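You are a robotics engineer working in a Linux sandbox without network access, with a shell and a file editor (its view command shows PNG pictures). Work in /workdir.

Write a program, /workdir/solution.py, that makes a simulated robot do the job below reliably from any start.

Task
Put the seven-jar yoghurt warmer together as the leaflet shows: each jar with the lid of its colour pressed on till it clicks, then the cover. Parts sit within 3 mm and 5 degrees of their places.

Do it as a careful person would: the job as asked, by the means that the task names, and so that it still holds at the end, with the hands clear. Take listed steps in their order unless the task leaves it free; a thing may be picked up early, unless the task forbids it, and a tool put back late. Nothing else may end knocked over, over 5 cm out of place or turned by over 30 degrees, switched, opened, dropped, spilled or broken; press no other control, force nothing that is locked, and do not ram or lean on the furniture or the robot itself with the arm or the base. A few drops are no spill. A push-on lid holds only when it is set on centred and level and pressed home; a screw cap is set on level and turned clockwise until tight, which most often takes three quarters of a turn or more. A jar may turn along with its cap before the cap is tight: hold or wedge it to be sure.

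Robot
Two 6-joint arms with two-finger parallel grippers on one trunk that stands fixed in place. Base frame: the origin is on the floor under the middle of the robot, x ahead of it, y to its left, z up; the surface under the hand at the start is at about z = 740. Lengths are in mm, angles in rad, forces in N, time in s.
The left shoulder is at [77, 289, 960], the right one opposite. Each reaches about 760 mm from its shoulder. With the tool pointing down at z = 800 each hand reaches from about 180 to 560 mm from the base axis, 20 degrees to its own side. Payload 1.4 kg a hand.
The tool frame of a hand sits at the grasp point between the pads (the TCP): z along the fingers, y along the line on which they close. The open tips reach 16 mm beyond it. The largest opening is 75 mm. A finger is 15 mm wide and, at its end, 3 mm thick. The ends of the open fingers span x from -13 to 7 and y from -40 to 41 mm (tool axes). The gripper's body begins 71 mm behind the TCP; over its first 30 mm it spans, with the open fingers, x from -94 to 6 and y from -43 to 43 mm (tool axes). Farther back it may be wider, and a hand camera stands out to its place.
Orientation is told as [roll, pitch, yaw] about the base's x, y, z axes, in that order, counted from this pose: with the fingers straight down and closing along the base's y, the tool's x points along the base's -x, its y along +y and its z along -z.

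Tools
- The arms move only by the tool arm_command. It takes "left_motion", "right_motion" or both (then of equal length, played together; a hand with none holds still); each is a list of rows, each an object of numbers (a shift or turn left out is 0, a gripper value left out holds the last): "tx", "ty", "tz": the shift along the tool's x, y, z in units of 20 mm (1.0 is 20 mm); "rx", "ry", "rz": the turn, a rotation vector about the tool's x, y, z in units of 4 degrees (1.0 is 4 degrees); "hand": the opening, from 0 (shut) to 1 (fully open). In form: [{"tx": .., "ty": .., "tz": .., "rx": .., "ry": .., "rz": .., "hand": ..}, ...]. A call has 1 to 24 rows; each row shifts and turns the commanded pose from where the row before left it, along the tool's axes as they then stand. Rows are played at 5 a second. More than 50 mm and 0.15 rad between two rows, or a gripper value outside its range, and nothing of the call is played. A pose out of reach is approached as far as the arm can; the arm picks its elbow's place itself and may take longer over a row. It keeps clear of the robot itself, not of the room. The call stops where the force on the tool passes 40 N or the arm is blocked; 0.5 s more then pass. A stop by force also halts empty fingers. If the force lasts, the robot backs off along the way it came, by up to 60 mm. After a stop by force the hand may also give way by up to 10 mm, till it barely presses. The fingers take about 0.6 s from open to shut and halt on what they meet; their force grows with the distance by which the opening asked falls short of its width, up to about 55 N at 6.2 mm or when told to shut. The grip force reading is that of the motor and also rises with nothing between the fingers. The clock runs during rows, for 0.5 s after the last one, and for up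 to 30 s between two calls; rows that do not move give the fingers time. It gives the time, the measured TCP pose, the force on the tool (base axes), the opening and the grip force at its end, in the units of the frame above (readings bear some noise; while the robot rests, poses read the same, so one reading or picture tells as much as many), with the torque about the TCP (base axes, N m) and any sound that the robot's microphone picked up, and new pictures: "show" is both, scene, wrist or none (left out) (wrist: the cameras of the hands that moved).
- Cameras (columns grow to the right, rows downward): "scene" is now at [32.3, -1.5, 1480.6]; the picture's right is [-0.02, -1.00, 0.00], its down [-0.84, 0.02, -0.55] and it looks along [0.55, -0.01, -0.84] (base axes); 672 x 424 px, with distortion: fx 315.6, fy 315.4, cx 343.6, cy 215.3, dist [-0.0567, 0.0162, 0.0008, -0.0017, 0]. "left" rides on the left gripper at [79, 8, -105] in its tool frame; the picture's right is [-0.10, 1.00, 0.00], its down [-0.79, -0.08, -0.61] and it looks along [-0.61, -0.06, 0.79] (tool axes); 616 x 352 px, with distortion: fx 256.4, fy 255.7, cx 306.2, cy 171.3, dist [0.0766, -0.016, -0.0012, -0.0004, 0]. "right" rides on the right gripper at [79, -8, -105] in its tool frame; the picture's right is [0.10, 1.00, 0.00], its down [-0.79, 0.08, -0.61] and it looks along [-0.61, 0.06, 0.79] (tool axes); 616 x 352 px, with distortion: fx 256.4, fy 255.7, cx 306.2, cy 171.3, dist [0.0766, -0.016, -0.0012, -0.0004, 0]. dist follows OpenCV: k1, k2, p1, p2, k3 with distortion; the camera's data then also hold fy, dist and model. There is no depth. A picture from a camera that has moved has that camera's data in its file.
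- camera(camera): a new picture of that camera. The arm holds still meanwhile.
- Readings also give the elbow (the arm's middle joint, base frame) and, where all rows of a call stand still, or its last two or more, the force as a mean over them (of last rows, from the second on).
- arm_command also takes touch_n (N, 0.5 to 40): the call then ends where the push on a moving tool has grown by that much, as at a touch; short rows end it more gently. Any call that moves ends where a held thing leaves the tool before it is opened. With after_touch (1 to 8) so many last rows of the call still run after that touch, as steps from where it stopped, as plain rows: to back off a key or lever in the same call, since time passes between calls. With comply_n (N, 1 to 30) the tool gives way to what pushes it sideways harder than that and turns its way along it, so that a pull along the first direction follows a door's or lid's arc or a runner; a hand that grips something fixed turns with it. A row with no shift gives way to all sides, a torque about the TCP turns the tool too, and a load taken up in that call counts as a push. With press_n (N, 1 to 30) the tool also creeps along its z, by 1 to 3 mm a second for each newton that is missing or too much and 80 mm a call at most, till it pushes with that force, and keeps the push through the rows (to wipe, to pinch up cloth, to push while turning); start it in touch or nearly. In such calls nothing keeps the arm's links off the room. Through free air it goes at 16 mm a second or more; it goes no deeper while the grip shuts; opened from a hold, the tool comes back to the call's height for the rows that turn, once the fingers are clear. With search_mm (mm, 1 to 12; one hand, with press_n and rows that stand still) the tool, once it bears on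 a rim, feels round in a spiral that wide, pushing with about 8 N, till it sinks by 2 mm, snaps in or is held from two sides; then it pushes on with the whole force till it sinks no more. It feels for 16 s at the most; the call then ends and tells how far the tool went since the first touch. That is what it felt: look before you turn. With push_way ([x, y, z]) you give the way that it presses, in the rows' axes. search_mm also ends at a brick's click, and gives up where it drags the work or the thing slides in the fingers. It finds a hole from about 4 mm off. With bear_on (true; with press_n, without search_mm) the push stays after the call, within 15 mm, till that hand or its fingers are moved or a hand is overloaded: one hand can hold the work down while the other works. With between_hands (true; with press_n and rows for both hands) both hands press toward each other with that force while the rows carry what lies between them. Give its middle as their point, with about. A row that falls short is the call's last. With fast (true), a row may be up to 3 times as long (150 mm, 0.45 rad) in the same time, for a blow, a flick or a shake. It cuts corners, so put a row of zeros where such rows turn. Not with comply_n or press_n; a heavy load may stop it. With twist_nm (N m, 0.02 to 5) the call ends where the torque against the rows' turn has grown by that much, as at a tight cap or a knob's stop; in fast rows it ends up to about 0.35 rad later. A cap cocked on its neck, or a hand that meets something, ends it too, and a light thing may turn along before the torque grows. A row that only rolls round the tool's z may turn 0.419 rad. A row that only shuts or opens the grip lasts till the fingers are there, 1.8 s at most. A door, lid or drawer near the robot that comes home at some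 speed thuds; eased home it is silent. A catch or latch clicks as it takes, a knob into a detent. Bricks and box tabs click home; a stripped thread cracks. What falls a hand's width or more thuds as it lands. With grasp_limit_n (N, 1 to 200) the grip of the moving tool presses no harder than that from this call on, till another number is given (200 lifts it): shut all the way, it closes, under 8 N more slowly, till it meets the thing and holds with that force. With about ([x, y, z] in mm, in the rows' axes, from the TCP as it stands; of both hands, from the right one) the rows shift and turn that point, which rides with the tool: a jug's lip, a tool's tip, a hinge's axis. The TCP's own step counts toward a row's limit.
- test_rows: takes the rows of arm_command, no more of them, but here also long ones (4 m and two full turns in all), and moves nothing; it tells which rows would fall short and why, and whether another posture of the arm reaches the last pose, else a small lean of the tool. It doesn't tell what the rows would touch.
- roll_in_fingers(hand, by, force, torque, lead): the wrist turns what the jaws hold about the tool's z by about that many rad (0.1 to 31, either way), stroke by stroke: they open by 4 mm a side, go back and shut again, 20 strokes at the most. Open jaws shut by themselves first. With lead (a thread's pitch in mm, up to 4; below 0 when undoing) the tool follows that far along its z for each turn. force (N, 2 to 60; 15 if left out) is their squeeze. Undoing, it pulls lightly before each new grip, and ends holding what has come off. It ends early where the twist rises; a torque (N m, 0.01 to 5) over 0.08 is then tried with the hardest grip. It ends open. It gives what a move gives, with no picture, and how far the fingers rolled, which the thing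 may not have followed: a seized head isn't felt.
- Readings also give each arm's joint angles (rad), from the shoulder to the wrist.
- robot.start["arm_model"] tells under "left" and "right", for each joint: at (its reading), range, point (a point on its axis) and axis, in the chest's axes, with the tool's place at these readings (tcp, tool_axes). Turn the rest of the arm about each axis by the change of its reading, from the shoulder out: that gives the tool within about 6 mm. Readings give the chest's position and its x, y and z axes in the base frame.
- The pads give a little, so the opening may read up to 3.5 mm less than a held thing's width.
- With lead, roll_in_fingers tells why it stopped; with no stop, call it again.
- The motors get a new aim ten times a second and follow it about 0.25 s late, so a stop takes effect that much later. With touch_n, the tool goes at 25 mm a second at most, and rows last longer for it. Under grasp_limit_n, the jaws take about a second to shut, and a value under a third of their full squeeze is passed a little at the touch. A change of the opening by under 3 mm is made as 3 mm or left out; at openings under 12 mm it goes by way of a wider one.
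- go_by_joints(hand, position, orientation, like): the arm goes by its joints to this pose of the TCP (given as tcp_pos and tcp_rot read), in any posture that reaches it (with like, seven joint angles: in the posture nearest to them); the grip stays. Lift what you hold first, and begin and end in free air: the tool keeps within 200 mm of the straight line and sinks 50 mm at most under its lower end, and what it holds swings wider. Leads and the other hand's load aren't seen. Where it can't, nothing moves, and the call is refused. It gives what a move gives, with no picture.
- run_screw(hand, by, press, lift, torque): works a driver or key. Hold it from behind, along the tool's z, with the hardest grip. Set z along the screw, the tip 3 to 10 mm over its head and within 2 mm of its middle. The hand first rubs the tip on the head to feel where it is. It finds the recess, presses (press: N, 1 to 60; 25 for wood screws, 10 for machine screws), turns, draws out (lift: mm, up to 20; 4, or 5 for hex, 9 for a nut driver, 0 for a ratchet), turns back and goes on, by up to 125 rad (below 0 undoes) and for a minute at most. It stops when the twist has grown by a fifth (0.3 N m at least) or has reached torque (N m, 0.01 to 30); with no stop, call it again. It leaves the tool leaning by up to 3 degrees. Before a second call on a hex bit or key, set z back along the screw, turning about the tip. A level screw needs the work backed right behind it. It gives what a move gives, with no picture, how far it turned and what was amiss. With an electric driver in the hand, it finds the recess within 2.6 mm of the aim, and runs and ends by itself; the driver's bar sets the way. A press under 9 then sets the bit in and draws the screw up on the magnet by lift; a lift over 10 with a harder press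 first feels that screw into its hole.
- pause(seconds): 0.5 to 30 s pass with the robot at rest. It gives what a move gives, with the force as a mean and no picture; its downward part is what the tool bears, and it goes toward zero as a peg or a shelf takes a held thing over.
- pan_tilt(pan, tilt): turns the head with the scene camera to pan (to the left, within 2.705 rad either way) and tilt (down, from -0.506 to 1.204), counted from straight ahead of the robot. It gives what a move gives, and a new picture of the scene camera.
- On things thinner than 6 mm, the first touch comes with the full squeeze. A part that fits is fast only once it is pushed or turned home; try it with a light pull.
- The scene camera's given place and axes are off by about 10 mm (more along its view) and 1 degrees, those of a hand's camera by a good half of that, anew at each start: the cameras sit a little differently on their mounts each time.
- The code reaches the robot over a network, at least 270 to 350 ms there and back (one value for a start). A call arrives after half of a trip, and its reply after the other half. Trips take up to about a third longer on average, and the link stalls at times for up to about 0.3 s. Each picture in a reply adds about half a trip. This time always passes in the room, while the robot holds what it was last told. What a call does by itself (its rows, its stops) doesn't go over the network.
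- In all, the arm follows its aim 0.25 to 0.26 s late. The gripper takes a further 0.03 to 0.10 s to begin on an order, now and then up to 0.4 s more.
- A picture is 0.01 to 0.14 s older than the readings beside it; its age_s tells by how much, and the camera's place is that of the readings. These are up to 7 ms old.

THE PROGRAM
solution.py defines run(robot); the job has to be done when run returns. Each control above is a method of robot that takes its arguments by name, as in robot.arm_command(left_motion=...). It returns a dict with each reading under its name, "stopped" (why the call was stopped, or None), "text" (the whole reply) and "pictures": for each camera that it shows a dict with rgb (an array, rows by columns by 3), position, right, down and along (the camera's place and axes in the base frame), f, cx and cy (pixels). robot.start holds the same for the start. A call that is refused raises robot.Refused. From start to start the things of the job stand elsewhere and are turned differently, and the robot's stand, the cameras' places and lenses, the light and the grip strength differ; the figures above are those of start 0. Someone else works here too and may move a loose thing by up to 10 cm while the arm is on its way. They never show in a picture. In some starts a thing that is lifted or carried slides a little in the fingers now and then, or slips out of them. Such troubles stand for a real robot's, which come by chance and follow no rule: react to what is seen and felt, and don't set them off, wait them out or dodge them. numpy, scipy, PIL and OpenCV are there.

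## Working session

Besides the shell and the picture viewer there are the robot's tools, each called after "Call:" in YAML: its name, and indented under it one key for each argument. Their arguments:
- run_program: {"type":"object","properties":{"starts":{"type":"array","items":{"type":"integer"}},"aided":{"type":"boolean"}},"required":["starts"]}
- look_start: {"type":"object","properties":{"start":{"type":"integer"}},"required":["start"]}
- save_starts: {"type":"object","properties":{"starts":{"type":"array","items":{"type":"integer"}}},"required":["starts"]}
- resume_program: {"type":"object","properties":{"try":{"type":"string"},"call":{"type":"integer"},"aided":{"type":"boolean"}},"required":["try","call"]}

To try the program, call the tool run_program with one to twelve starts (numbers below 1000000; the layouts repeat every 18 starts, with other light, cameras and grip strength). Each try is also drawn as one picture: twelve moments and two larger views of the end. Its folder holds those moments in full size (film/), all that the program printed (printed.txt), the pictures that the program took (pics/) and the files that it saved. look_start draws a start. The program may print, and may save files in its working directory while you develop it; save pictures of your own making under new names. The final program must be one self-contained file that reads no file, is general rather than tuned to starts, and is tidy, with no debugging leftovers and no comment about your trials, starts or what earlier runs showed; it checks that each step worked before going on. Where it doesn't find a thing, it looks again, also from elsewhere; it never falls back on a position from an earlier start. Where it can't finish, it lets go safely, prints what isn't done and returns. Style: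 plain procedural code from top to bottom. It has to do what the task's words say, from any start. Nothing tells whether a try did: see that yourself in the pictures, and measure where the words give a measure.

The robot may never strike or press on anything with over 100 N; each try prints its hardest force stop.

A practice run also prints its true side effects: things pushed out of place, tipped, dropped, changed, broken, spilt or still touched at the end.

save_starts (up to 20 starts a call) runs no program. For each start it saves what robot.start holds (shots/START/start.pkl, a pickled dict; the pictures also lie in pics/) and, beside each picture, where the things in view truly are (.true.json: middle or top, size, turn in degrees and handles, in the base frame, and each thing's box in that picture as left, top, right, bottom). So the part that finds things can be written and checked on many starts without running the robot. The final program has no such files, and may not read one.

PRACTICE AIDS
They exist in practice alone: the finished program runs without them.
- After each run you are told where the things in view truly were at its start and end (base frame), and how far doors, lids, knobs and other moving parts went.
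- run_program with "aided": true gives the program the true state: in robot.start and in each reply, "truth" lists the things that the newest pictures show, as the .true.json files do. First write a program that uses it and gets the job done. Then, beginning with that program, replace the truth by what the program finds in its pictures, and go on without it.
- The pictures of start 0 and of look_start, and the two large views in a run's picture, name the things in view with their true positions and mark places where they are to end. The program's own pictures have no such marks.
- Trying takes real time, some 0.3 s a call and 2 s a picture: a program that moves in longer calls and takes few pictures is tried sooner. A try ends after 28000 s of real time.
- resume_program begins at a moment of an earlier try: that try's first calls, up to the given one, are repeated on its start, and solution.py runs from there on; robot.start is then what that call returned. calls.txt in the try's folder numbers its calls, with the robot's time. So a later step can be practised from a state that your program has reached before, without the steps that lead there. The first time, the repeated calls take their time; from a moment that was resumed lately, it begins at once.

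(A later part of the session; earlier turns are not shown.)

```bash
cd /workdir && ls -la . dev tmp runs && cat dev/xlib.py
```

```text
.:
total 40
drwxr-xr-x  8 agent agent 4096 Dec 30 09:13 .
drwxr-xr-x 22 root  root  4096 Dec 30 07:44 ..
drwxr-xr-x  2 agent agent 4096 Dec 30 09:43 dev
drwxr-xr-x  2 agent agent 4096 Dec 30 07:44 pics
drwxr-xr-x 12 agent agent 4096 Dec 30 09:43 runs
drwxr-xr-x 20 agent agent 4096 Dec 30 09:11 shots
-rw-r--r--  1 agent agent 4547 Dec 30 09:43 solution.py
drwxr-xr-x  3 agent agent 4096 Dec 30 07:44 start0
drwxr-xr-x  2 agent agent 4096 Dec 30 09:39 tmp

dev:
total 56
drwxr-xr-x 2 agent agent 4096 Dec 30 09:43 .
drwxr-xr-x 8 agent agent 4096 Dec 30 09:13 ..
-rw-r--r-- 1 agent agent  723 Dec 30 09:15 crop.py
-rw-r--r-- 1 agent agent 1540 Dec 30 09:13 e1.py
-rw-r--r-- 1 agent agent 1363 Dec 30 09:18 e2.py
-rw-r--r-- 1 agent agent 1530 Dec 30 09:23 e3.py
-rw-r--r-- 1 agent agent 1603 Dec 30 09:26 e4.py
-rw-r--r-- 1 agent agent 1701 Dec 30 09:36 e5.py
-rw-r--r-- 1 agent agent 1036 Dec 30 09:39 e6.py
-rw-r--r-- 1 agent agent  811 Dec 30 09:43 e7.py
-rw-r--r-- 1 agent agent  686 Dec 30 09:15 mont.py
-rw-r--r-- 1 agent agent 4255 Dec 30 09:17 vis0.py
-rw-r--r-- 1 agent agent 3736 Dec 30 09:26 xlib.py

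runs:
total 48
drwxr-xr-x 12 agent agent 4096 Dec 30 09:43 .
drwxr-xr-x  8 agent agent 4096 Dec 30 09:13 ..
drwxr-xr-x  3 agent agent 4096 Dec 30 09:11 002_start1
drwxr-xr-x  4 agent agent 4096 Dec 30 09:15 003_start0
drwxr-xr-x  4 agent agent 4096 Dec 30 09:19 004_start0
drwxr-xr-x  4 agent agent 4096 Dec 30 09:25 005_start0
drwxr-xr-x  4 agent agent 4096 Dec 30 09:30 006_start0
drwxr-xr-x  4 agent agent 4096 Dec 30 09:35 007_start0
drwxr-xr-x  4 agent agent 4096 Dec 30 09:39 008_start0
drwxr-xr-x  4 agent agent 4096 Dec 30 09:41 009_start0
drwxr-xr-x  4 agent agent 4096 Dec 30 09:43 010_start0
drwxr-xr-x  4 agent agent 4096 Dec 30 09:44 011_start0

tmp:
total 15704
drwxr-xr-x 2 agent agent    4096 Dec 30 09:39 .
drwxr-xr-x 8 agent agent    4096 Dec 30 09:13 ..
-rw-r--r-- 1 agent agent 2004380 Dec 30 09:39 a.png
-rw-r--r-- 1 agent agent 4218512 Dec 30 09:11 all0.png
-rw-r--r-- 1 agent agent 4342005 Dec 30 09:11 all1.png
-rw-r--r-- 1 agent agent  902856 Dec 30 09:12 b.png
-rw-r--r-- 1 agent agent     635 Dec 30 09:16 f1.py
-rw-r--r-- 1 agent agent    2708 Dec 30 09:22 f2.py
-rw-r--r-- 1 agent agent    1186 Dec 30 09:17 f3.py
-rw-r--r-- 1 agent agent    1175 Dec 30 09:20 f4.py
-rw-r--r-- 1 agent agent     480 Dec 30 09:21 f5.py
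-rw-r--r-- 1 agent agent    2118 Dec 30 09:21 f6.py
-rw-r--r-- 1 agent agent 4558975 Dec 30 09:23 fit.pkl
-rw-r--r-- 1 agent agent     746 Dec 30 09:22 k1.py
-rw-r--r-- 1 agent agent     930 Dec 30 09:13 leaf.py
import numpy as np, cv2, pickle
from scipy.spatial.transform import Rotation as Rot
R0=np.diag([-1.,1,-1])
BASE={'left':np.array([60.,300]),'right':np.array([60.,-300])}
LOG=[]
S={}
def Rof(rpy): return Rot.from_euler('xyz',rpy).as_matrix()@R0
def ori(yaw,tilt,roll=0): return Rof([np.radians(roll),-np.radians(tilt),np.radians(yaw)])
def radial(h,p): 
    d=np.asarray(p)[:2]-BASE[h]; return np.degrees(np.arctan2(d[1],d[0]))
def meas(r,h): return np.array(r[h+'_tcp_pos'],float),Rof(r[h+'_tcp_rot'])
def init(robot):
    S['r']=robot.start; S['robot']=robot
    for h in BASE: S[h]=meas(robot.start,h)
    LOG.append(('start',robot.start,dict((h,S[h]) for h in BASE)))
def rows_to(p0,Ra,p1,Rb,step=30,astep=0.12,n=None):
    rv=Rot.from_matrix(Ra.T@Rb).as_rotvec()
    if n is None: n=int(max(1,np.ceil(np.linalg.norm(p1-p0)/step),np.ceil(np.linalg.norm(rv)/astep)))
    rows=[];R=Ra
    for i in range(n):
        t=R.T@(p1-p0)/n/20; w=np.degrees(rv/n)/4
        rows.append(dict(tx=t[0],ty=t[1],tz=t[2],rx=w[0],ry=w[1],rz=w[2]))
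        R=R@Rot.from_rotvec(rv/n).as_matrix()
    return [{k:float(v) for k,v in r.items()} for r in rows]
def rec(tag,r):
    S['r']=r; LOG.append((tag,r,dict((h,S[h]) for h in BASE)))
def move(h,p,R=None,hand=None,step=30,still=0,tag='',n=None,**kw):
    p=np.array(p,float); p0,Ra=S[h]
    if R is None: R=Ra
    rows=rows_to(p0,Ra,p,R,step,n=n)+[{'tx':0.} for _ in range(still)]
    if hand is not None: rows[0]['hand']=hand
    while rows:
        k=dict(kw)
        if len(rows)>24: k.pop('show',None)
        r=S['robot'].arm_command(**{h+'_motion':rows[:24]},**k); rows=rows[24:]
        if r['stopped']: break
    S[h]=(p,R); rec(tag,r)
    pm,Rm=meas(r,h)
    print('\n'+tag,r['time'],'err',(pm-p).round(1),'rot',np.degrees(Rot.from_matrix(Rm@R.T).as_rotvec()).round(1),'F',r[h+'_ft_force'],'gap',r[h+'_finger_gap'],'STOP' if r['stopped'] else '',end=' ')
    return r
def save(): pickle.dump(LOG,open('log.pkl','wb'))
def T_of(p,R):
    T=np.eye(4); T[:3,:3]=R; T[:3,3]=p; return T
def fk(model,q,chest=np.array([0,0,960.])):
    T=np.eye(4); ax=[];pt=[]
    for a,p,d in zip(np.array(model['axis']),np.array(model['point']),np.array(q)-model['at']):
        ax.append(T[:3,:3]@a); pt.append(T[:3,:3]@p+T[:3,3]+chest)
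        Q=Rot.from_rotvec(a*d).as_matrix(); T=T@T_of(p-Q@p,Q)
    T=T@T_of(model['tcp'],np.array(model['tool_axes']).T); T[:3,3]+=chest
    ax=np.array(ax); J=np.vstack([np.cross(ax,T[:3,3]-np.array(pt)).T,ax.T])
    return T,J
def ik(model,q,p,R,n=30):
    q=np.array(q,float)
    for _ in range(n):
        T,J=fk(model,q); e=np.r_[p-T[:3,3],Rot.from_matrix(R@T[:3,:3].T).as_rotvec()*200]; J=J*np.array([1,1,1,200,200,200])[:,None]
        q+=np.clip(np.linalg.solve(J.T@J+25*np.eye(7),J.T@e),-.3,.3); rg=np.array(model['range']); q=np.clip(q,rg[:,0],rg[:,1])
    return q,np.linalg.norm(e)
def Tx(x): return T_of(x[:3],Rot.from_rotvec(np.radians(x[3:])).as_matrix())
EE={'right':Tx([1.7,.4,-4.9,-1.03,-.65,3.85])@Tx([1.5,0,16,0,0,0])}
def tip(h): return T_of(*meas(S['r'],h))@EE[h]
def tmove(h,p,R,**kw):
    T=T_of(p,R)@np.linalg.inv(EE[h]); r=move(h,T[:3,3],T[:3,:3],**kw)
    if r['stopped']: S[h]=meas(r,h)
    ex=[l for l in r['text'].split('\n') if ':' not in l or not l.startswith(('left','right','chest','head','time'))]
    print('tip',tip(h)[:3,3].round(1),[e for e in ex if 'changed by as much' not in e] or '',end=' ')
    return r
def truth(r,name,near):
    c=[t for t in r['truth'] if name in t['name']]
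    if not c: print('      truth: none'); return
    t=min(c,key=lambda t:np.linalg.norm(np.array(t['centre'][:2])-near[:2])); print('|',t['name'][-3:],[int(v) for v in t['centre']],'tilt',t['tilt'],[int(v) for v in t['foot_top_z']],end=' '); return t
```

```bash
cd /workdir && cat dev/vis0.py && cat tmp/f2.py && cat dev/mont.py dev/crop.py
```

```text
import numpy as np, cv2, pickle
from scipy.spatial.transform import Rotation as Rot
from scipy.optimize import least_squares
from scipy.ndimage import map_coordinates
def cam_of(p):
    R=np.array([p['right'],p['down'],p['along']],float); u,_,v=np.linalg.svd(R); R=u@v
    return dict(p=np.array(p['position'],float),R=R,K=(p['f'],p['fy'],p['cx'],p['cy']),d=np.array(p['dist'],float))
def proj(c,X):
    Y=(np.asarray(X,float)-c['p'])@c['R'].T
    z=np.maximum(Y[...,2],1); x=Y[...,0]/z; y=Y[...,1]/z; r2=np.minimum(x*x+y*y,3.); k1,k2,p1,p2,k3=c['d']
    g=1+r2*(k1+r2*(k2+r2*k3))
    return np.stack([c['K'][0]*(x*g+2*p1*x*y+p2*(r2+2*x*x))+c['K'][2],c['K'][1]*(y*g+p1*(r2+2*y*y)+2*p2*x*y)+c['K'][3]],-1)
def ray(c,uv):
    K=np.array([[c['K'][0],0,c['K'][2]],[0,c['K'][1],c['K'][3]],[0,0,1]])
    uv=np.asarray(uv,float); xy=cv2.undistortPointsIter(uv.reshape(-1,1,2),K,c['d'],None,None,(3,30,1e-6)).reshape(uv.shape)
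    return np.concatenate([xy,np.ones(uv.shape[:-1]+(1,))],-1)@c['R']
def hit(c,uv,z):
    d=ray(c,uv); return c['p']+d*((z-c['p'][2])/d[...,2])[...,None]
def moved(c,x,piv):
    Q=Rot.from_rotvec(np.radians(x[3:6])).as_matrix()
    return dict(c,p=piv+Q@(c['p']-piv)+x[:3],R=c['R']@Q.T)
def circ(c,r,z,n=60,a0=0,a1=2*np.pi):
    a=np.linspace(a0,a1,n,endpoint=False); return np.stack([c[0]+r*np.cos(a),c[1]+r*np.sin(a),np.full(n,float(z))],-1)
def draw(im,c,Xs,sc=3,col=(255,0,255),up=True):
    o=cv2.resize(im,None,fx=sc,fy=sc,interpolation=cv2.INTER_CUBIC)
    for X in Xs:
        for u in proj(c,X).reshape(-1,2):
            cv2.circle(o,tuple(np.round(((u+.5)*sc-.5)*16).astype(int)),16,col,-1,cv2.LINE_AA,4)
    return o[::-1,::-1].copy() if up else o
def put(f,im): cv2.imwrite(f,np.ascontiguousarray(im[...,::-1]))
def gray(rgb): return np.sqrt(rgb.astype('f4').mean(2)+4)
def samp(im,uv):
    sh=uv.shape[:-1]; u=uv.reshape(-1,2).astype('f4'); n=len(u); m=-(-n//1000)*1000
    w=np.zeros((m,2),'f4'); w[:n]=u; w=w.reshape(-1,1000,2)
    o=cv2.remap(im,w[...,0],w[...,1],cv2.INTER_LINEAR,borderMode=cv2.BORDER_REPLICATE)
    return o.reshape((m,)+im.shape[2:])[:n].reshape(sh+im.shape[2:])
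def ridge_maps(g,sig=1.0,nb=8):
    b=cv2.GaussianBlur(g,(0,0),sig)
    xx=cv2.Sobel(b,-1,2,0,ksize=3)/4; yy=cv2.Sobel(b,-1,0,2,ksize=3)/4; xy=cv2.Sobel(b,-1,1,1,ksize=3)/4
    return [-(xx*np.cos(a)**2+yy*np.sin(a)**2+2*xy*np.cos(a)*np.sin(a)) for a in np.arange(nb)*np.pi/nb]
def normals(c,X,T):
    u=proj(c,X); t=proj(c,X+T*.5)-u; t/=np.linalg.norm(t,axis=-1,keepdims=True)+1e-9
    return u,np.stack([t[...,1],-t[...,0]],-1)
def ring(c,r,z,n):
    X=circ(c,r,z,n); a=np.linspace(0,2*np.pi,n,endpoint=False)
    return X,np.stack([-np.sin(a),np.cos(a),0*a],-1)
def find_ridge(g,u,n,w,free):
    s=np.arange(-w-2,w+2.01,.5); t=np.stack([-n[:,1],n[:,0]],-1)
    P=sum(samp(g,u[:,None]+s[None,:,None]*n[:,None]+k*t[:,None]) for k in (-1,0,1))/3
    r=P[:,4:-4]-np.maximum(P[:,:-8],P[:,8:])*.5-np.minimum(P[:,:-8],P[:,8:])*.5
    r2=P[:,4:-4]-np.maximum(P[:,:-8],P[:,8:])
    r=np.where(r2>0,r,0)
    i=np.clip(r.argmax(1),1,r.shape[1]-2); k=np.arange(len(u)); a,b,c=r[k,i-1],r[k,i],r[k,i+1]
    off=s[4:-4][i]+.25*np.clip((a-c)/np.minimum(a-2*b+c,-1e-6),-1,1)
    ok=(b>.3)&(b>=a)&(b>=c)&(samp(free,u)>.99)
    return u+off[:,None]*n,ok
def heat(M,rs,zs,px=12,tick=5):
    o=cv2.applyColorMap(np.uint8(255*np.clip((M-M.min())/(M.max()-M.min()),0,1)),cv2.COLORMAP_INFERNO)[::-1,:,::-1]
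    o=cv2.resize(o,(int((rs[-1]-rs[0])*px),int((zs[-1]-zs[0])*px)),interpolation=cv2.INTER_CUBIC).copy()
    for r in range(int(rs[0])+1,int(rs[-1])+1):
        if r%tick==0: x=int((r-rs[0])*px); o[::4,min(x,o.shape[1]-1)]=(0,255,255); cv2.putText(o,str(r),(x+2,12),0,.4,(0,255,255))
    for z in range(int(zs[0])+1,int(zs[-1])+1):
        if z%tick==0: y=int((zs[-1]-z)*px); o[min(y,o.shape[0]-1),::4]=(0,255,255); cv2.putText(o,str(z),(2,y-2),0,.4,(0,255,255))
    return o
def row(ims):
    H=max(i.shape[0] for i in ims); return np.hstack([cv2.copyMakeBorder(i,0,H-i.shape[0],0,6,0) for i in ims])
def peaks(M,rs,zs,n=8):
    from scipy.ndimage import maximum_filter
    i,j=np.nonzero(M==maximum_filter(M,7)); k=np.argsort(-M[i,j])[:n]
    return [(round(float(rs[b]),1),round(float(zs[a]),1),round(float(M[a,b]),1)) for a,b in zip(i[k],j[k])]
import sys; sys.path.insert(0,'dev')
from vis0 import *
L=pickle.load(open('runs/003_start0/log.pkl','rb'))
D={t:r for t,r,_ in L}
def model(m,c=(515,-122.5),yaw=-104+90):
    d,rw,zw,rl=m
    W=[np.array(c)]+[np.array(c)+d*np.array([np.cos(a),np.sin(a)]) for a in np.radians(yaw+60*np.arange(6))]
    P=[ring(w,rw,zw,48) for w in W]+[ring(c,rl,798,160)]
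    return np.vstack([p[0] for p in P]),np.vstack([p[1] for p in P])
tags=['c','d','e','f','g','h','g2']
pics=[D[t]['pictures']['right'] for t in tags]
mx=np.max([cv2.GaussianBlur(p['rgb'].max(2),(0,0),1) for p in pics],0)
free=(cv2.erode((mx>75).astype('u1'),np.ones((7,7)))).astype('f4'); free[:2]=0;free[-2:]=0;free[:,:2]=0;free[:,-2:]=0
m=np.array([72,30.3,790.6,108.4])
rng=np.random.default_rng(0)
xs=[];cams=[cam_of(p) for p in pics]; pv=[np.array(D[t]['right_tcp_pos']) for t in tags]
for p,c,piv in zip(pics,cams,pv):
    g=gray(p['rgb']); X,T=model(m); u,n=normals(c,X,T); b=np.round(np.arctan2(n[:,1],n[:,0])/np.pi*8).astype(int)%8
    RM=[np.clip(r-.1,0,.3)*free for r in ridge_maps(g)]
    mu=np.zeros(6) if not xs else xs[-1].copy(); sg=np.array([5,5,5,3,3,3.])*(1 if not xs else .4)
    for it,bl in enumerate([5,5,4,4,3,3,3,2,2,2,1.5,1.5,1,1]):
        M=np.stack([cv2.GaussianBlur(r,(0,0),bl)-cv2.GaussianBlur(r,(0,0),bl*3) for r in RM])
        C=mu+sg*rng.normal(size=(600,6)); sc=[]
        for x in C:
            q=np.round(proj(moved(c,x,piv),X)).astype(int); sc.append(M[b,np.clip(q[:,1],0,351),np.clip(q[:,0],0,615)].sum())
        E=C[np.argsort(sc)[-30:]]; mu=E.mean(0); sg=E.std(0)*1.1
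    xs.append(mu)
xs=np.array(xs)
for w in [6,4,3,2,2,2]:
    X,T=model(m); obs=[]
    for p,c,x,piv in zip(pics,cams,xs,pv):
        u,n=normals(moved(c,x,piv),X,T); q,ok=find_ridge(gray(p['rgb']),u,n,w,free); obs.append((q,n,ok))
    def res(v):
        X,T=model([v[0],v[1],v[2],v[3]]); o=[]
        for c,x,piv,(q,n,ok) in zip(cams,v[4:].reshape(-1,6),pv,obs):
            o.append(((proj(moved(c,x,piv),X)-q)*n).sum(1)[ok])
        return np.concatenate(o+[[(v[0]-72)*100]])
    s=least_squares(res,np.r_[m,xs.ravel()],loss='soft_l1',f_scale=.3); m=s.x[:4]; xs=s.x[4:].reshape(-1,6)
    print(m.round(2),np.median(abs(s.fun)),len(s.fun))
for t,x,c,piv in zip(tags,xs,cams,pv): print(t,x.round(2),c['p'],moved(c,x,piv)['p'].round(1))
pickle.dump((m,[moved(c,x,piv) for x,c,piv in zip(xs,cams,pv)],pics),open('tmp/fit.pkl','wb'))
o=[draw(pics[i]['rgb'],moved(cams[i],xs[i],pv[i]),[model(m)[0]],1.5) for i in (0,2,4,5)]
put('tmp/a.png',np.vstack([np.hstack(o[:2]),np.hstack(o[2:])]))
from xlib import meas
for t,x,c,piv in zip(tags,xs,cams,pv):
    p,R=meas(D[t],'right'); print(t,'tool frame',(R.T@x[:3]).round(2),(R.T@x[3:]).round(2))
import sys,cv2,numpy as np,os
out=sys.argv[1]; cols=int(sys.argv[2]); sc=float(sys.argv[3]); fs=sys.argv[4:]
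ims=[]
for f in fs:
    im=cv2.imread(f)
    if 'scene' not in f and 'film' not in f and 'tmp' not in f: im=im[::-1,::-1].copy()
    im=cv2.resize(im,None,fx=sc,fy=sc,interpolation=cv2.INTER_CUBIC if sc>1 else cv2.INTER_AREA)
    cv2.putText(im,os.path.basename(f)[:-4],(5,18),0,.6,(0,255,255),2); ims.append(im)
H=max(i.shape[0] for i in ims);W=max(i.shape[1] for i in ims)
ims=[cv2.copyMakeBorder(i,0,H-i.shape[0],0,W-i.shape[1],0) for i in ims]
while len(ims)%cols: ims.append(ims[0]*0)
cv2.imwrite(out,np.vstack([np.hstack(ims[i:i+cols]) for i in range(0,len(ims),cols)]))
import sys,cv2,numpy as np
# usage: out cols  file:x0,y0,x1,y1,scale ...   (coordinates in upright picture)
out=sys.argv[1]; cols=int(sys.argv[2]); ims=[]
for a in sys.argv[3:]:
    f,b=a.split(':'); x0,y0,x1,y1,sc=map(float,b.split(','))
    im=cv2.imread(f)
    if 'scene' not in f and 'film' not in f and 'tmp' not in f: im=im[::-1,::-1].copy()
    ims.append(cv2.resize(im[int(y0):int(y1),int(x0):int(x1)],None,fx=sc,fy=sc,interpolation=cv2.INTER_CUBIC))
H=max(i.shape[0] for i in ims);W=max(i.shape[1] for i in ims)
ims=[cv2.copyMakeBorder(i,0,H-i.shape[0],0,W-i.shape[1],0) for i in ims]
while len(ims)%cols: ims.append(ims[0]*0)
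cv2.imwrite(out,np.vstack([np.hstack(ims[i:i+cols]) for i in range(0,len(ims),cols)]))
```

View /workdir/start0/pics/000_scene.png

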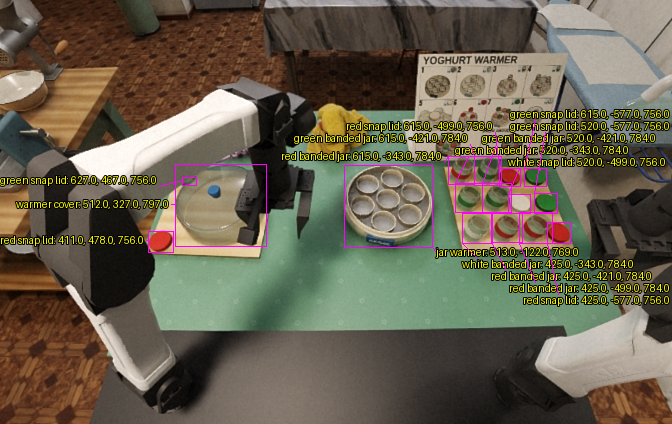

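```bash
cd /workdir && for r in 003 004 005 006 007 008; do echo $r; python3 -c "
import pickle,sys
L=pickle.load(open('runs/${r}_start0/log.pkl','rb'))
print([(i,t,list(r.get('pictures',{}) or {})) for i,(t,r,_) in enumerate(L) if r.get('pictures')])
"; ls runs/${r}_start0/pics | grep png | tr '\n' ' '; echo; done; cat dev/e4.py dev/e5.py dev/e6.py dev/e7.py
```

```text
003
[(0, 'start', ['scene', 'right', 'left']), (1, 'L', ['scene']), (2, 'a', ['right']), (3, 'b', ['right']), (4, 'b2', ['right']), (5, 'c', ['scene', 'right']), (6, 'd', ['right']), (7, 'e', ['right']), (8, 'f', ['right']), (9, 'g', ['scene', 'right']), (10, 'h', ['right']), (11, 'g2', ['right']), (38, 'shut', ['right']), (39, 'half', ['right']), (41, 'la', ['scene', 'left']), (42, 'lb', ['left']), (43, 'lc', ['left'])]
000_left.png 000_right.png 000_scene.png 001_scene.png 002_right.png 003_right.png 004_right.png 006_right.png 006_scene.png 007_right.png 008_right.png 009_right.png 010_right.png 010_scene.png 011_right.png 012_right.png 044_right.png 046_right.png 049_left.png 049_scene.png 050_left.png 051_left.png 
004
[(0, 'start', ['scene', 'right', 'left']), (3, 'L1', ['scene', 'left']), (4, 'R1', ['scene', 'right']), (5, 'side1', ['left']), (6, 'R2', ['right']), (7, 'side2', ['left']), (8, 'R3', ['right']), (9, 'side3', ['left']), (12, 'j0', ['right']), (13, 'j1', ['right']), (14, 'j2', ['right']), (15, 'j3', ['right']), (17, 'j5', ['right']), (18, 'j6', ['right']), (19, 'j7', ['right']), (20, 'j8', ['right'])]
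000_left.png 000_right.png 000_scene.png 004_left.png 004_scene.png 005_right.png 005_scene.png 006_left.png 007_right.png 008_left.png 009_right.png 011_left.png 015_right.png 016_right.png 017_right.png 019_right.png 021_right.png 023_right.png 024_right.png 025_right.png 
005
[(0, 'start', ['scene', 'right', 'left']), (2, 'pre', ['right']), (3, 'pre', ['right']), (4, 'down', ['right']), (5, 'grip', ['right']), (6, 'lift', ['right']), (7, 'over', ['scene', 'right']), (8, 'above(0, 0)', ['right']), (9, 'in', ['right']), (11, 'above(0, 2.5)', ['right']), (12, 'in', ['right']), (14, 'above(0, 4)', ['right']), (15, 'in', ['right']), (17, 'above(0, -4)', ['right']), (18, 'in', ['right']), (20, 'above(4, 0)', ['right']), (21, 'in', ['right']), (23, 'above(-4, 0)', ['right']), (24, 'in', ['right']), (26, 'above(0, 0)', ['right']), (27, 'in', ['right']), (28, 'open', ['right']), (29, 'away', ['right']), (30, 'pre', ['right']), (31, 'pre', ['right'])]
000_left.png 000_right.png 000_scene.png 002_right.png 003_right.png 005_right.png 006_right.png 007_right.png 009_right.png 009_scene.png 010_right.png 011_right.png 014_right.png 015_right.png 018_right.png 019_right.png 022_right.png 023_right.png 026_right.png 027_right.png 030_right.png 031_right.png 033_right.png 035_right.png 036_right.png 037_right.png 039_right.png 040_right.png 
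006
[(0, 'start', ['scene', 'right', 'left']), (2, 'pre', ['right']), (3, 'pre', ['right']), (6, 'lift', ['right']), (7, 'over', ['right']), (8, 'above', ['right']), (9, 'above', ['right']), (10, 'in', ['right']), (12, 'away', ['right']), (13, 'pre', ['right']), (14, 'pre', ['right']), (17, 'lift', ['right']), (18, 'over', ['right']), (19, 'above', ['right']), (20, 'above', ['right']), (21, 'in', ['right']), (23, 'away', ['right']), (24, 'pre', ['right']), (25, 'pre', ['right']), (28, 'lift', ['right']), (29, 'over', ['right']), (30, 'above', ['right']), (31, 'above', ['right']), (32, 'in', ['right']), (34, 'away', ['right']), (35, 'pre', ['right']), (36, 'pre', ['right']), (39, 'lift', ['right']), (40, 'over', ['right']), (41, 'above', ['right']), (42, 'above', ['right']), (43, 'in', ['right']), (45, 'away', ['right']), (46, 'pre', ['right']), (47, 'pre', ['right']), (50, 'lift', ['right']), (51, 'over', ['right']), (52, 'above', ['right']), (53, 'above', ['right']), (54, 'above', ['right']), (55, 'in', ['right']), (57, 'away', ['right']), (58, 'pre', ['right']), (59, 'pre', ['right']), (62, 'lift', ['right']), (63, 'over', ['right']), (64, 'above', ['right']), (65, 'above', ['right']), (66, 'above', ['right']), (67, 'above', ['right']), (68, 'in', ['right']), (70, 'away', ['right']), (71, 'pre', ['right']), (72, 'pre', ['right']), (75, 'lift', ['right']), (76, 'over', ['right']), (77, 'above', ['right']), (78, 'above', ['right']), (79, 'above', ['right']), (80, 'above', ['right']), (81, 'in', ['right']), (83, 'away', ['right']), (84, 'look', ['scene', 'right']), (85, 'look', ['right']), (86, 'look', ['scene', 'right'])]
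000_left.png 000_right.png 000_scene.png 002_right.png 003_right.png 007_right.png 009_right.png 010_right.png 011_right.png 013_right.png 015_right.png 017_right.png 018_right.png 022_right.png 023_right.png 025_right.png 026_right.png 027_right.png 030_right.png 031_right.png 033_right.png 036_right.png 038_right.png 039_right.png 041_right.png 042_right.png 045_right.png 046_right.png 047_right.png 051_right.png 052_right.png 054_right.png 055_right.png 056_right.png 059_right.png 060_right.png 062_right.png 066_right.png 067_right.png 068_right.png 070_right.png 071_right.png 072_right.png 075_right.png 076_right.png 077_right.png 081_right.png 082_right.png 084_right.png 085_right.png 086_right.png 087_right.png 088_right.png 091_right.png 092_right.png 093_right.png 097_right.png 098_right.png 099_right.png 101_right.png 102_right.png 103_right.png 104_right.png 107_right.png 108_right.png 108_scene.png 109_right.png 110_right.png 110_scene.png 
007
[(0, 'start', ['right']), (3, 'pre', ['right']), (4, 'pre', ['right']), (5, 'down', ['right']), (6, 'grip', ['right']), (7, 'lift', ['right']), (8, 'over', ['right']), (9, 'above(0, 0)', ['right']), (10, 'in', ['right']), (11, 'out', ['right']), (12, 'above(3, 0)', ['right']), (13, 'in', ['right']), (14, 'out', ['right']), (15, 'above(6, 0)', ['right']), (16, 'in', ['right']), (17, 'out', ['right']), (18, 'above(-3, 0)', ['right']), (19, 'in', ['right']), (20, 'out', ['right']), (21, 'above(-6, 0)', ['right']), (22, 'in', ['right']), (23, 'out', ['right']), (24, 'above(0, 4)', ['right']), (25, 'in', ['right']), (26, 'out', ['right']), (27, 'above(0, 7)', ['right']), (28, 'in', ['right']), (29, 'out', ['right']), (30, 'above(0, -4)', ['right']), (31, 'in', ['right']), (32, 'out', ['right']), (33, 'above(0, -7)', ['right']),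 (34, 'in', ['right']), (35, 'out', ['right'])]
076_right.png 080_right.png 081_right.png 082_right.png 083_right.png 085_right.png 086_right.png 087_right.png 089_right.png 090_right.png 091_right.png 092_right.png 094_right.png 095_right.png 096_right.png 097_right.png 098_right.png 100_right.png 101_right.png 102_right.png 103_right.png 104_right.png 106_right.png 107_right.png 108_right.png 109_right.png 110_right.png 112_right.png 113_right.png 114_right.png 115_right.png 116_right.png 117_right.png 119_right.png 
008
[(0, 'start', ['right']), (5, 'pre', ['right']), (6, 'pre', ['right']), (7, 'pre', ['right']), (8, 'pre', ['right']), (9, 'down', ['right']), (10, 'grip', ['right']), (11, 'lift', ['right']), (12, 'over', ['right']), (13, 'above(0, 0)', ['right']), (14, 'above(0, 0)', ['right']), (15, 'above(0, 0)', ['right']), (16, 'in', ['right']), (17, 'out', ['right']), (18, 'above(3, 0)', ['right']), (19, 'above(3, 0)', ['right']), (20, 'above(3, 0)', ['right']), (21, 'in', ['right']), (22, 'out', ['right']), (23, 'above(6, 0)', ['right']), (24, 'above(6, 0)', ['right']), (25, 'in', ['right']), (26, 'out', ['right']), (27, 'above(-3, 0)', ['right']), (28, 'above(-3, 0)', ['right']), (29, 'above(-3, 0)', ['right']), (30, 'in', ['right']), (31, 'out', ['right']), (32, 'above(-6, 0)', ['right']), (33, 'above(-6, 0)', ['right']), (34, 'above(-6, 0)', ['right']), (35, 'in', ['right']), (36, 'out', ['right']), (37, 'above(0, 4)', ['right']), (38, 'in', ['right']), (39, 'out', ['right']), (40, 'above(0, 7)', ['right']), (41, 'above(0, 7)', ['right']), (42, 'above(0, 7)', ['right']), (43, 'in', ['right']), (44, 'out', ['right']), (45, 'above(0, -4)', ['right']), (46, 'above(0, -4)', ['right']), (47, 'above(0, -4)', ['right']), (48, 'in', ['right']), (49, 'out', ['right']),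 (50, 'above(0, -7)', ['right']), (51, 'above(0, -7)', ['right']), (52, 'in', ['right']), (53, 'out', ['right'])]
077_right.png 083_right.png 084_right.png 086_right.png 087_right.png 088_right.png 089_right.png 090_right.png 092_right.png 093_right.png 094_right.png 095_right.png 097_right.png 098_right.png 099_right.png 100_right.png 101_right.png 102_right.png 104_right.png 105_right.png 106_right.png 107_right.png 108_right.png 109_right.png 111_right.png 112_right.png 113_right.png 114_right.png 115_right.png 116_right.png 118_right.png 119_right.png 120_right.png 121_right.png 122_right.png 123_right.png 125_right.png 126_right.png 127_right.png 128_right.png 129_right.png 130_right.png 131_right.png 133_right.png 134_right.png 135_right.png 136_right.png 137_right.png 138_right.png 139_right.png 
def run(robot):
    init(robot); h='right'; up=np.array([0,0,1.])
    C=np.array([515,-122.5]); well=lambda k: C+72*np.array([np.cos(np.radians(-14+60*k)),np.sin(np.radians(-14+60*k))])
    try:
        move('left',[250,330,1000],ori(0,0),tag='L')
        for J,W in [((425,-343),C),((425,-421),well(0)),((425,-499),well(2)),((615,-343),well(4)),((520,-343),well(1)),((520,-421),well(5)),((615,-421),well(3))]:
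            J=np.array([*J,790.]); R=ori(radial(h,J),28)
            tmove(h,J+up*100-[30,0,0],R,tag='pre',hand=1,show='wrist')
            tmove(h,J+up*45,R,tag='pre',show='wrist')
            tmove(h,J,R,tag='down',step=15)
            r=tmove(h,J,R,tag='grip',hand=0,still=2)
            r=tmove(h,J+up*100,R,tag='lift',show='wrist')
            W=np.array([*W,812.]); R=ori(radial(h,W),28)
            r=tmove(h,W+up*78,R,tag='over',show='wrist')
            P=W.copy()
            for k in range(4):
                r=tmove(h,P+up*30,R,tag=f'above',show='wrist'); t=truth(r,'banded',W)
                if np.linalg.norm(W[:2]-t['centre'][:2])<1.6: break
                P[:2]+=W[:2]-t['centre'][:2]
            r=tmove(h,P-up*5,R,tag='in',step=4,touch_n=8,show='wrist'); truth(r,'banded',W)
            P=tip(h)[:3,3]
            r=tmove(h,P,R,tag='open',hand=62/75,still=2)
            r=tmove(h,P+up*75,R,tag='away',show='wrist'); truth(r,'banded',W)
        tmove(h,[440,-160,900],ori(20,0),tag='look',hand=1,show='both')
        tmove(h,[470,-140,880],ori(20,10),tag='look',show='wrist')
        tmove(h,[430,-470,880],ori(-20,20),tag='look',show='both')
    finally:
        save()
def servo(h,P,R,n=2,**kw):
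    P=np.array(P,float)
    r=tmove(h,P+S['bias'],R,**kw)
    for k in range(n):
        e=P-tip(h)[:3,3]
        if np.linalg.norm(e)<1.2: break
        S['bias']=S['bias']+e*.7; r=tmove(h,P+S['bias'],R,**kw)
    return r
def run(robot):
    init(robot); h='right'; up=np.array([0,0,1.]); S['bias']=np.array([-2.5,-1.5,-2.5])
    try:
        J=np.array([425,-577,754.3]); R=ori(radial(h,J),30)
        tmove(h,[470,-300,900],ori(0,30),tag='via',hand=1)
        tmove(h,[*J[:2],880],R,tag='pre')
        tmove(h,J+up*60-[20,-15,0],R,tag='pre')
        tmove(h,J+up*25,R,tag='pre')
        r=tmove(h,J+up*60,R,tag='pre',still=5,show='wrist'); J[:2]=truth(r,'red snap',J)['centre'][:2]; R=ori(radial(h,J),30)
        tmove(h,J+up*60,R,tag='pre',show='wrist')
        servo(h,J+up*20,R,tag='pre',show='wrist')
        r=servo(h,J,R,tag='down',step=8,show='wrist'); truth(r,'red snap',J)
        r=tmove(h,J+S['bias'],R,tag='grip',hand=0,still=2,show='wrist'); truth(r,'red snap',J)
        r=tmove(h,J+up*130,R,tag='lift',show='wrist'); truth(r,'red snap',J)
        if r[h+'_finger_gap']<50: return
        W=np.array([586,-140,833.]); R=ori(radial(h,W),30)
        r=tmove(h,W+up*50,R,tag='over',show='wrist'); truth(r,'red snap',W)
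        for off in [(0,0),(3,0),(6,0),(-3,0),(-6,0),(0,4),(0,7),(0,-4),(0,-7)]:
            P=W+[*off,0]
            r=servo(h,P+up*18,R,tag=f'above{off}',show='wrist'); truth(r,'red snap',W)
            r=tmove(h,P-up*6+S['bias'],R,tag='in',step=3,touch_n=7,show='wrist'); truth(r,'red snap',W); truth(r,'red banded',W)
            r=tmove(h,tip(h)[:3,3]+up*20,R,tag='out',show='wrist'); truth(r,'red banded',W)
    finally:
        save()
def run(robot):
    init(robot); h='right'; up=np.array([0,0,1.]); W=np.array([586,-140,833.])
    try:
        T=tip(h); R=T[:3,:3]; P=T[:3,3]
        way=(meas(S['r'],h)[1]@EE[h][:3,:3]).T@[0,0,-1.]; way=[float(v) for v in EE[h][:3,:3]@way]
        way=[float(v) for v in meas(S['r'],h)[1].T@[0,0,-1.]]
        r=tmove(h,P-up*3,R,tag='near',show='wrist'); truth(r,'red snap',W)
        r=tmove(h,P-up*3,R,tag='press',still=9,press_n=25,push_way=way,search_mm=6,show='wrist'); truth(r,'red snap',W);truth(r,'red banded',W);truth(r,'jar warmer',W)
        print(r['text'].split('head pan')[-1]); print([k for k in r if not k.startswith(('left_','right_'))])
        S[h]=meas(r,h); P=tip(h)[:3,3]
        r=tmove(h,P,R,tag='rest',still=2,show='wrist'); truth(r,'red snap',W);truth(r,'red banded',W)
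        r=tmove(h,P,R,tag='open',still=2,hand=.88,show='wrist'); truth(r,'red snap',W);truth(r,'red banded',W)
        r=tmove(h,P+up*40,R,tag='up',show='wrist'); truth(r,'red snap',W);truth(r,'red banded',W)
    finally:
        save()
def run(robot):
    init(robot); h='right'; up=np.array([0,0,1.]); W=np.array([586,-140,833.])
    try:
        T=tip(h); R=T[:3,:3]; P=T[:3,3]
        for k in range(1,12):
            r=tmove(h,P-up*(4*k+6),R,tag=f'd{k}',step=3,show='wrist'); truth(r,'red snap',W);truth(r,'red banded',W)
            if r['stopped'] or 'click' in r['text']: break
        print(r['text'].split('head pan')[-1]); print([k for k in r if not k.startswith(('left_','right_'))])
        r=tmove(h,P-up*14,R,tag='rest',still=2,show='wrist'); truth(r,'red snap',W);truth(r,'red banded',W)
        r=tmove(h,P-up*14,R,tag='open',still=2,hand=.88,show='wrist'); truth(r,'red snap',W);truth(r,'red banded',W)
        r=tmove(h,P+up*30,R,tag='up',show='wrist'); truth(r,'red snap',W);truth(r,'red banded',W)
    finally:
        save()
```

```bash
cd /workdir && rm -f tmp/a.png tmp/b.png; P=runs/006_start0/pics; python3 dev/mont.py tmp/a.png 3 1 $P/017_right.png $P/018_right.png $P/022_right.png $P/023_right.png $P/025_right.png $P/027_right.png $P/107_right.png $P/108_right.png $P/110_right.png; P=runs/008_start0/pics; python3 dev/mont.py tmp/b.png 3 1 $P/084_right.png $P/086_right.png $P/087_right.png $P/089_right.png $P/090_right.png $P/094_right.png runs/003_start0/pics/049_left.png runs/003_start0/pics/050_left.png runs/003_start0/pics/051_left.png
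```

```text
(no output)
```

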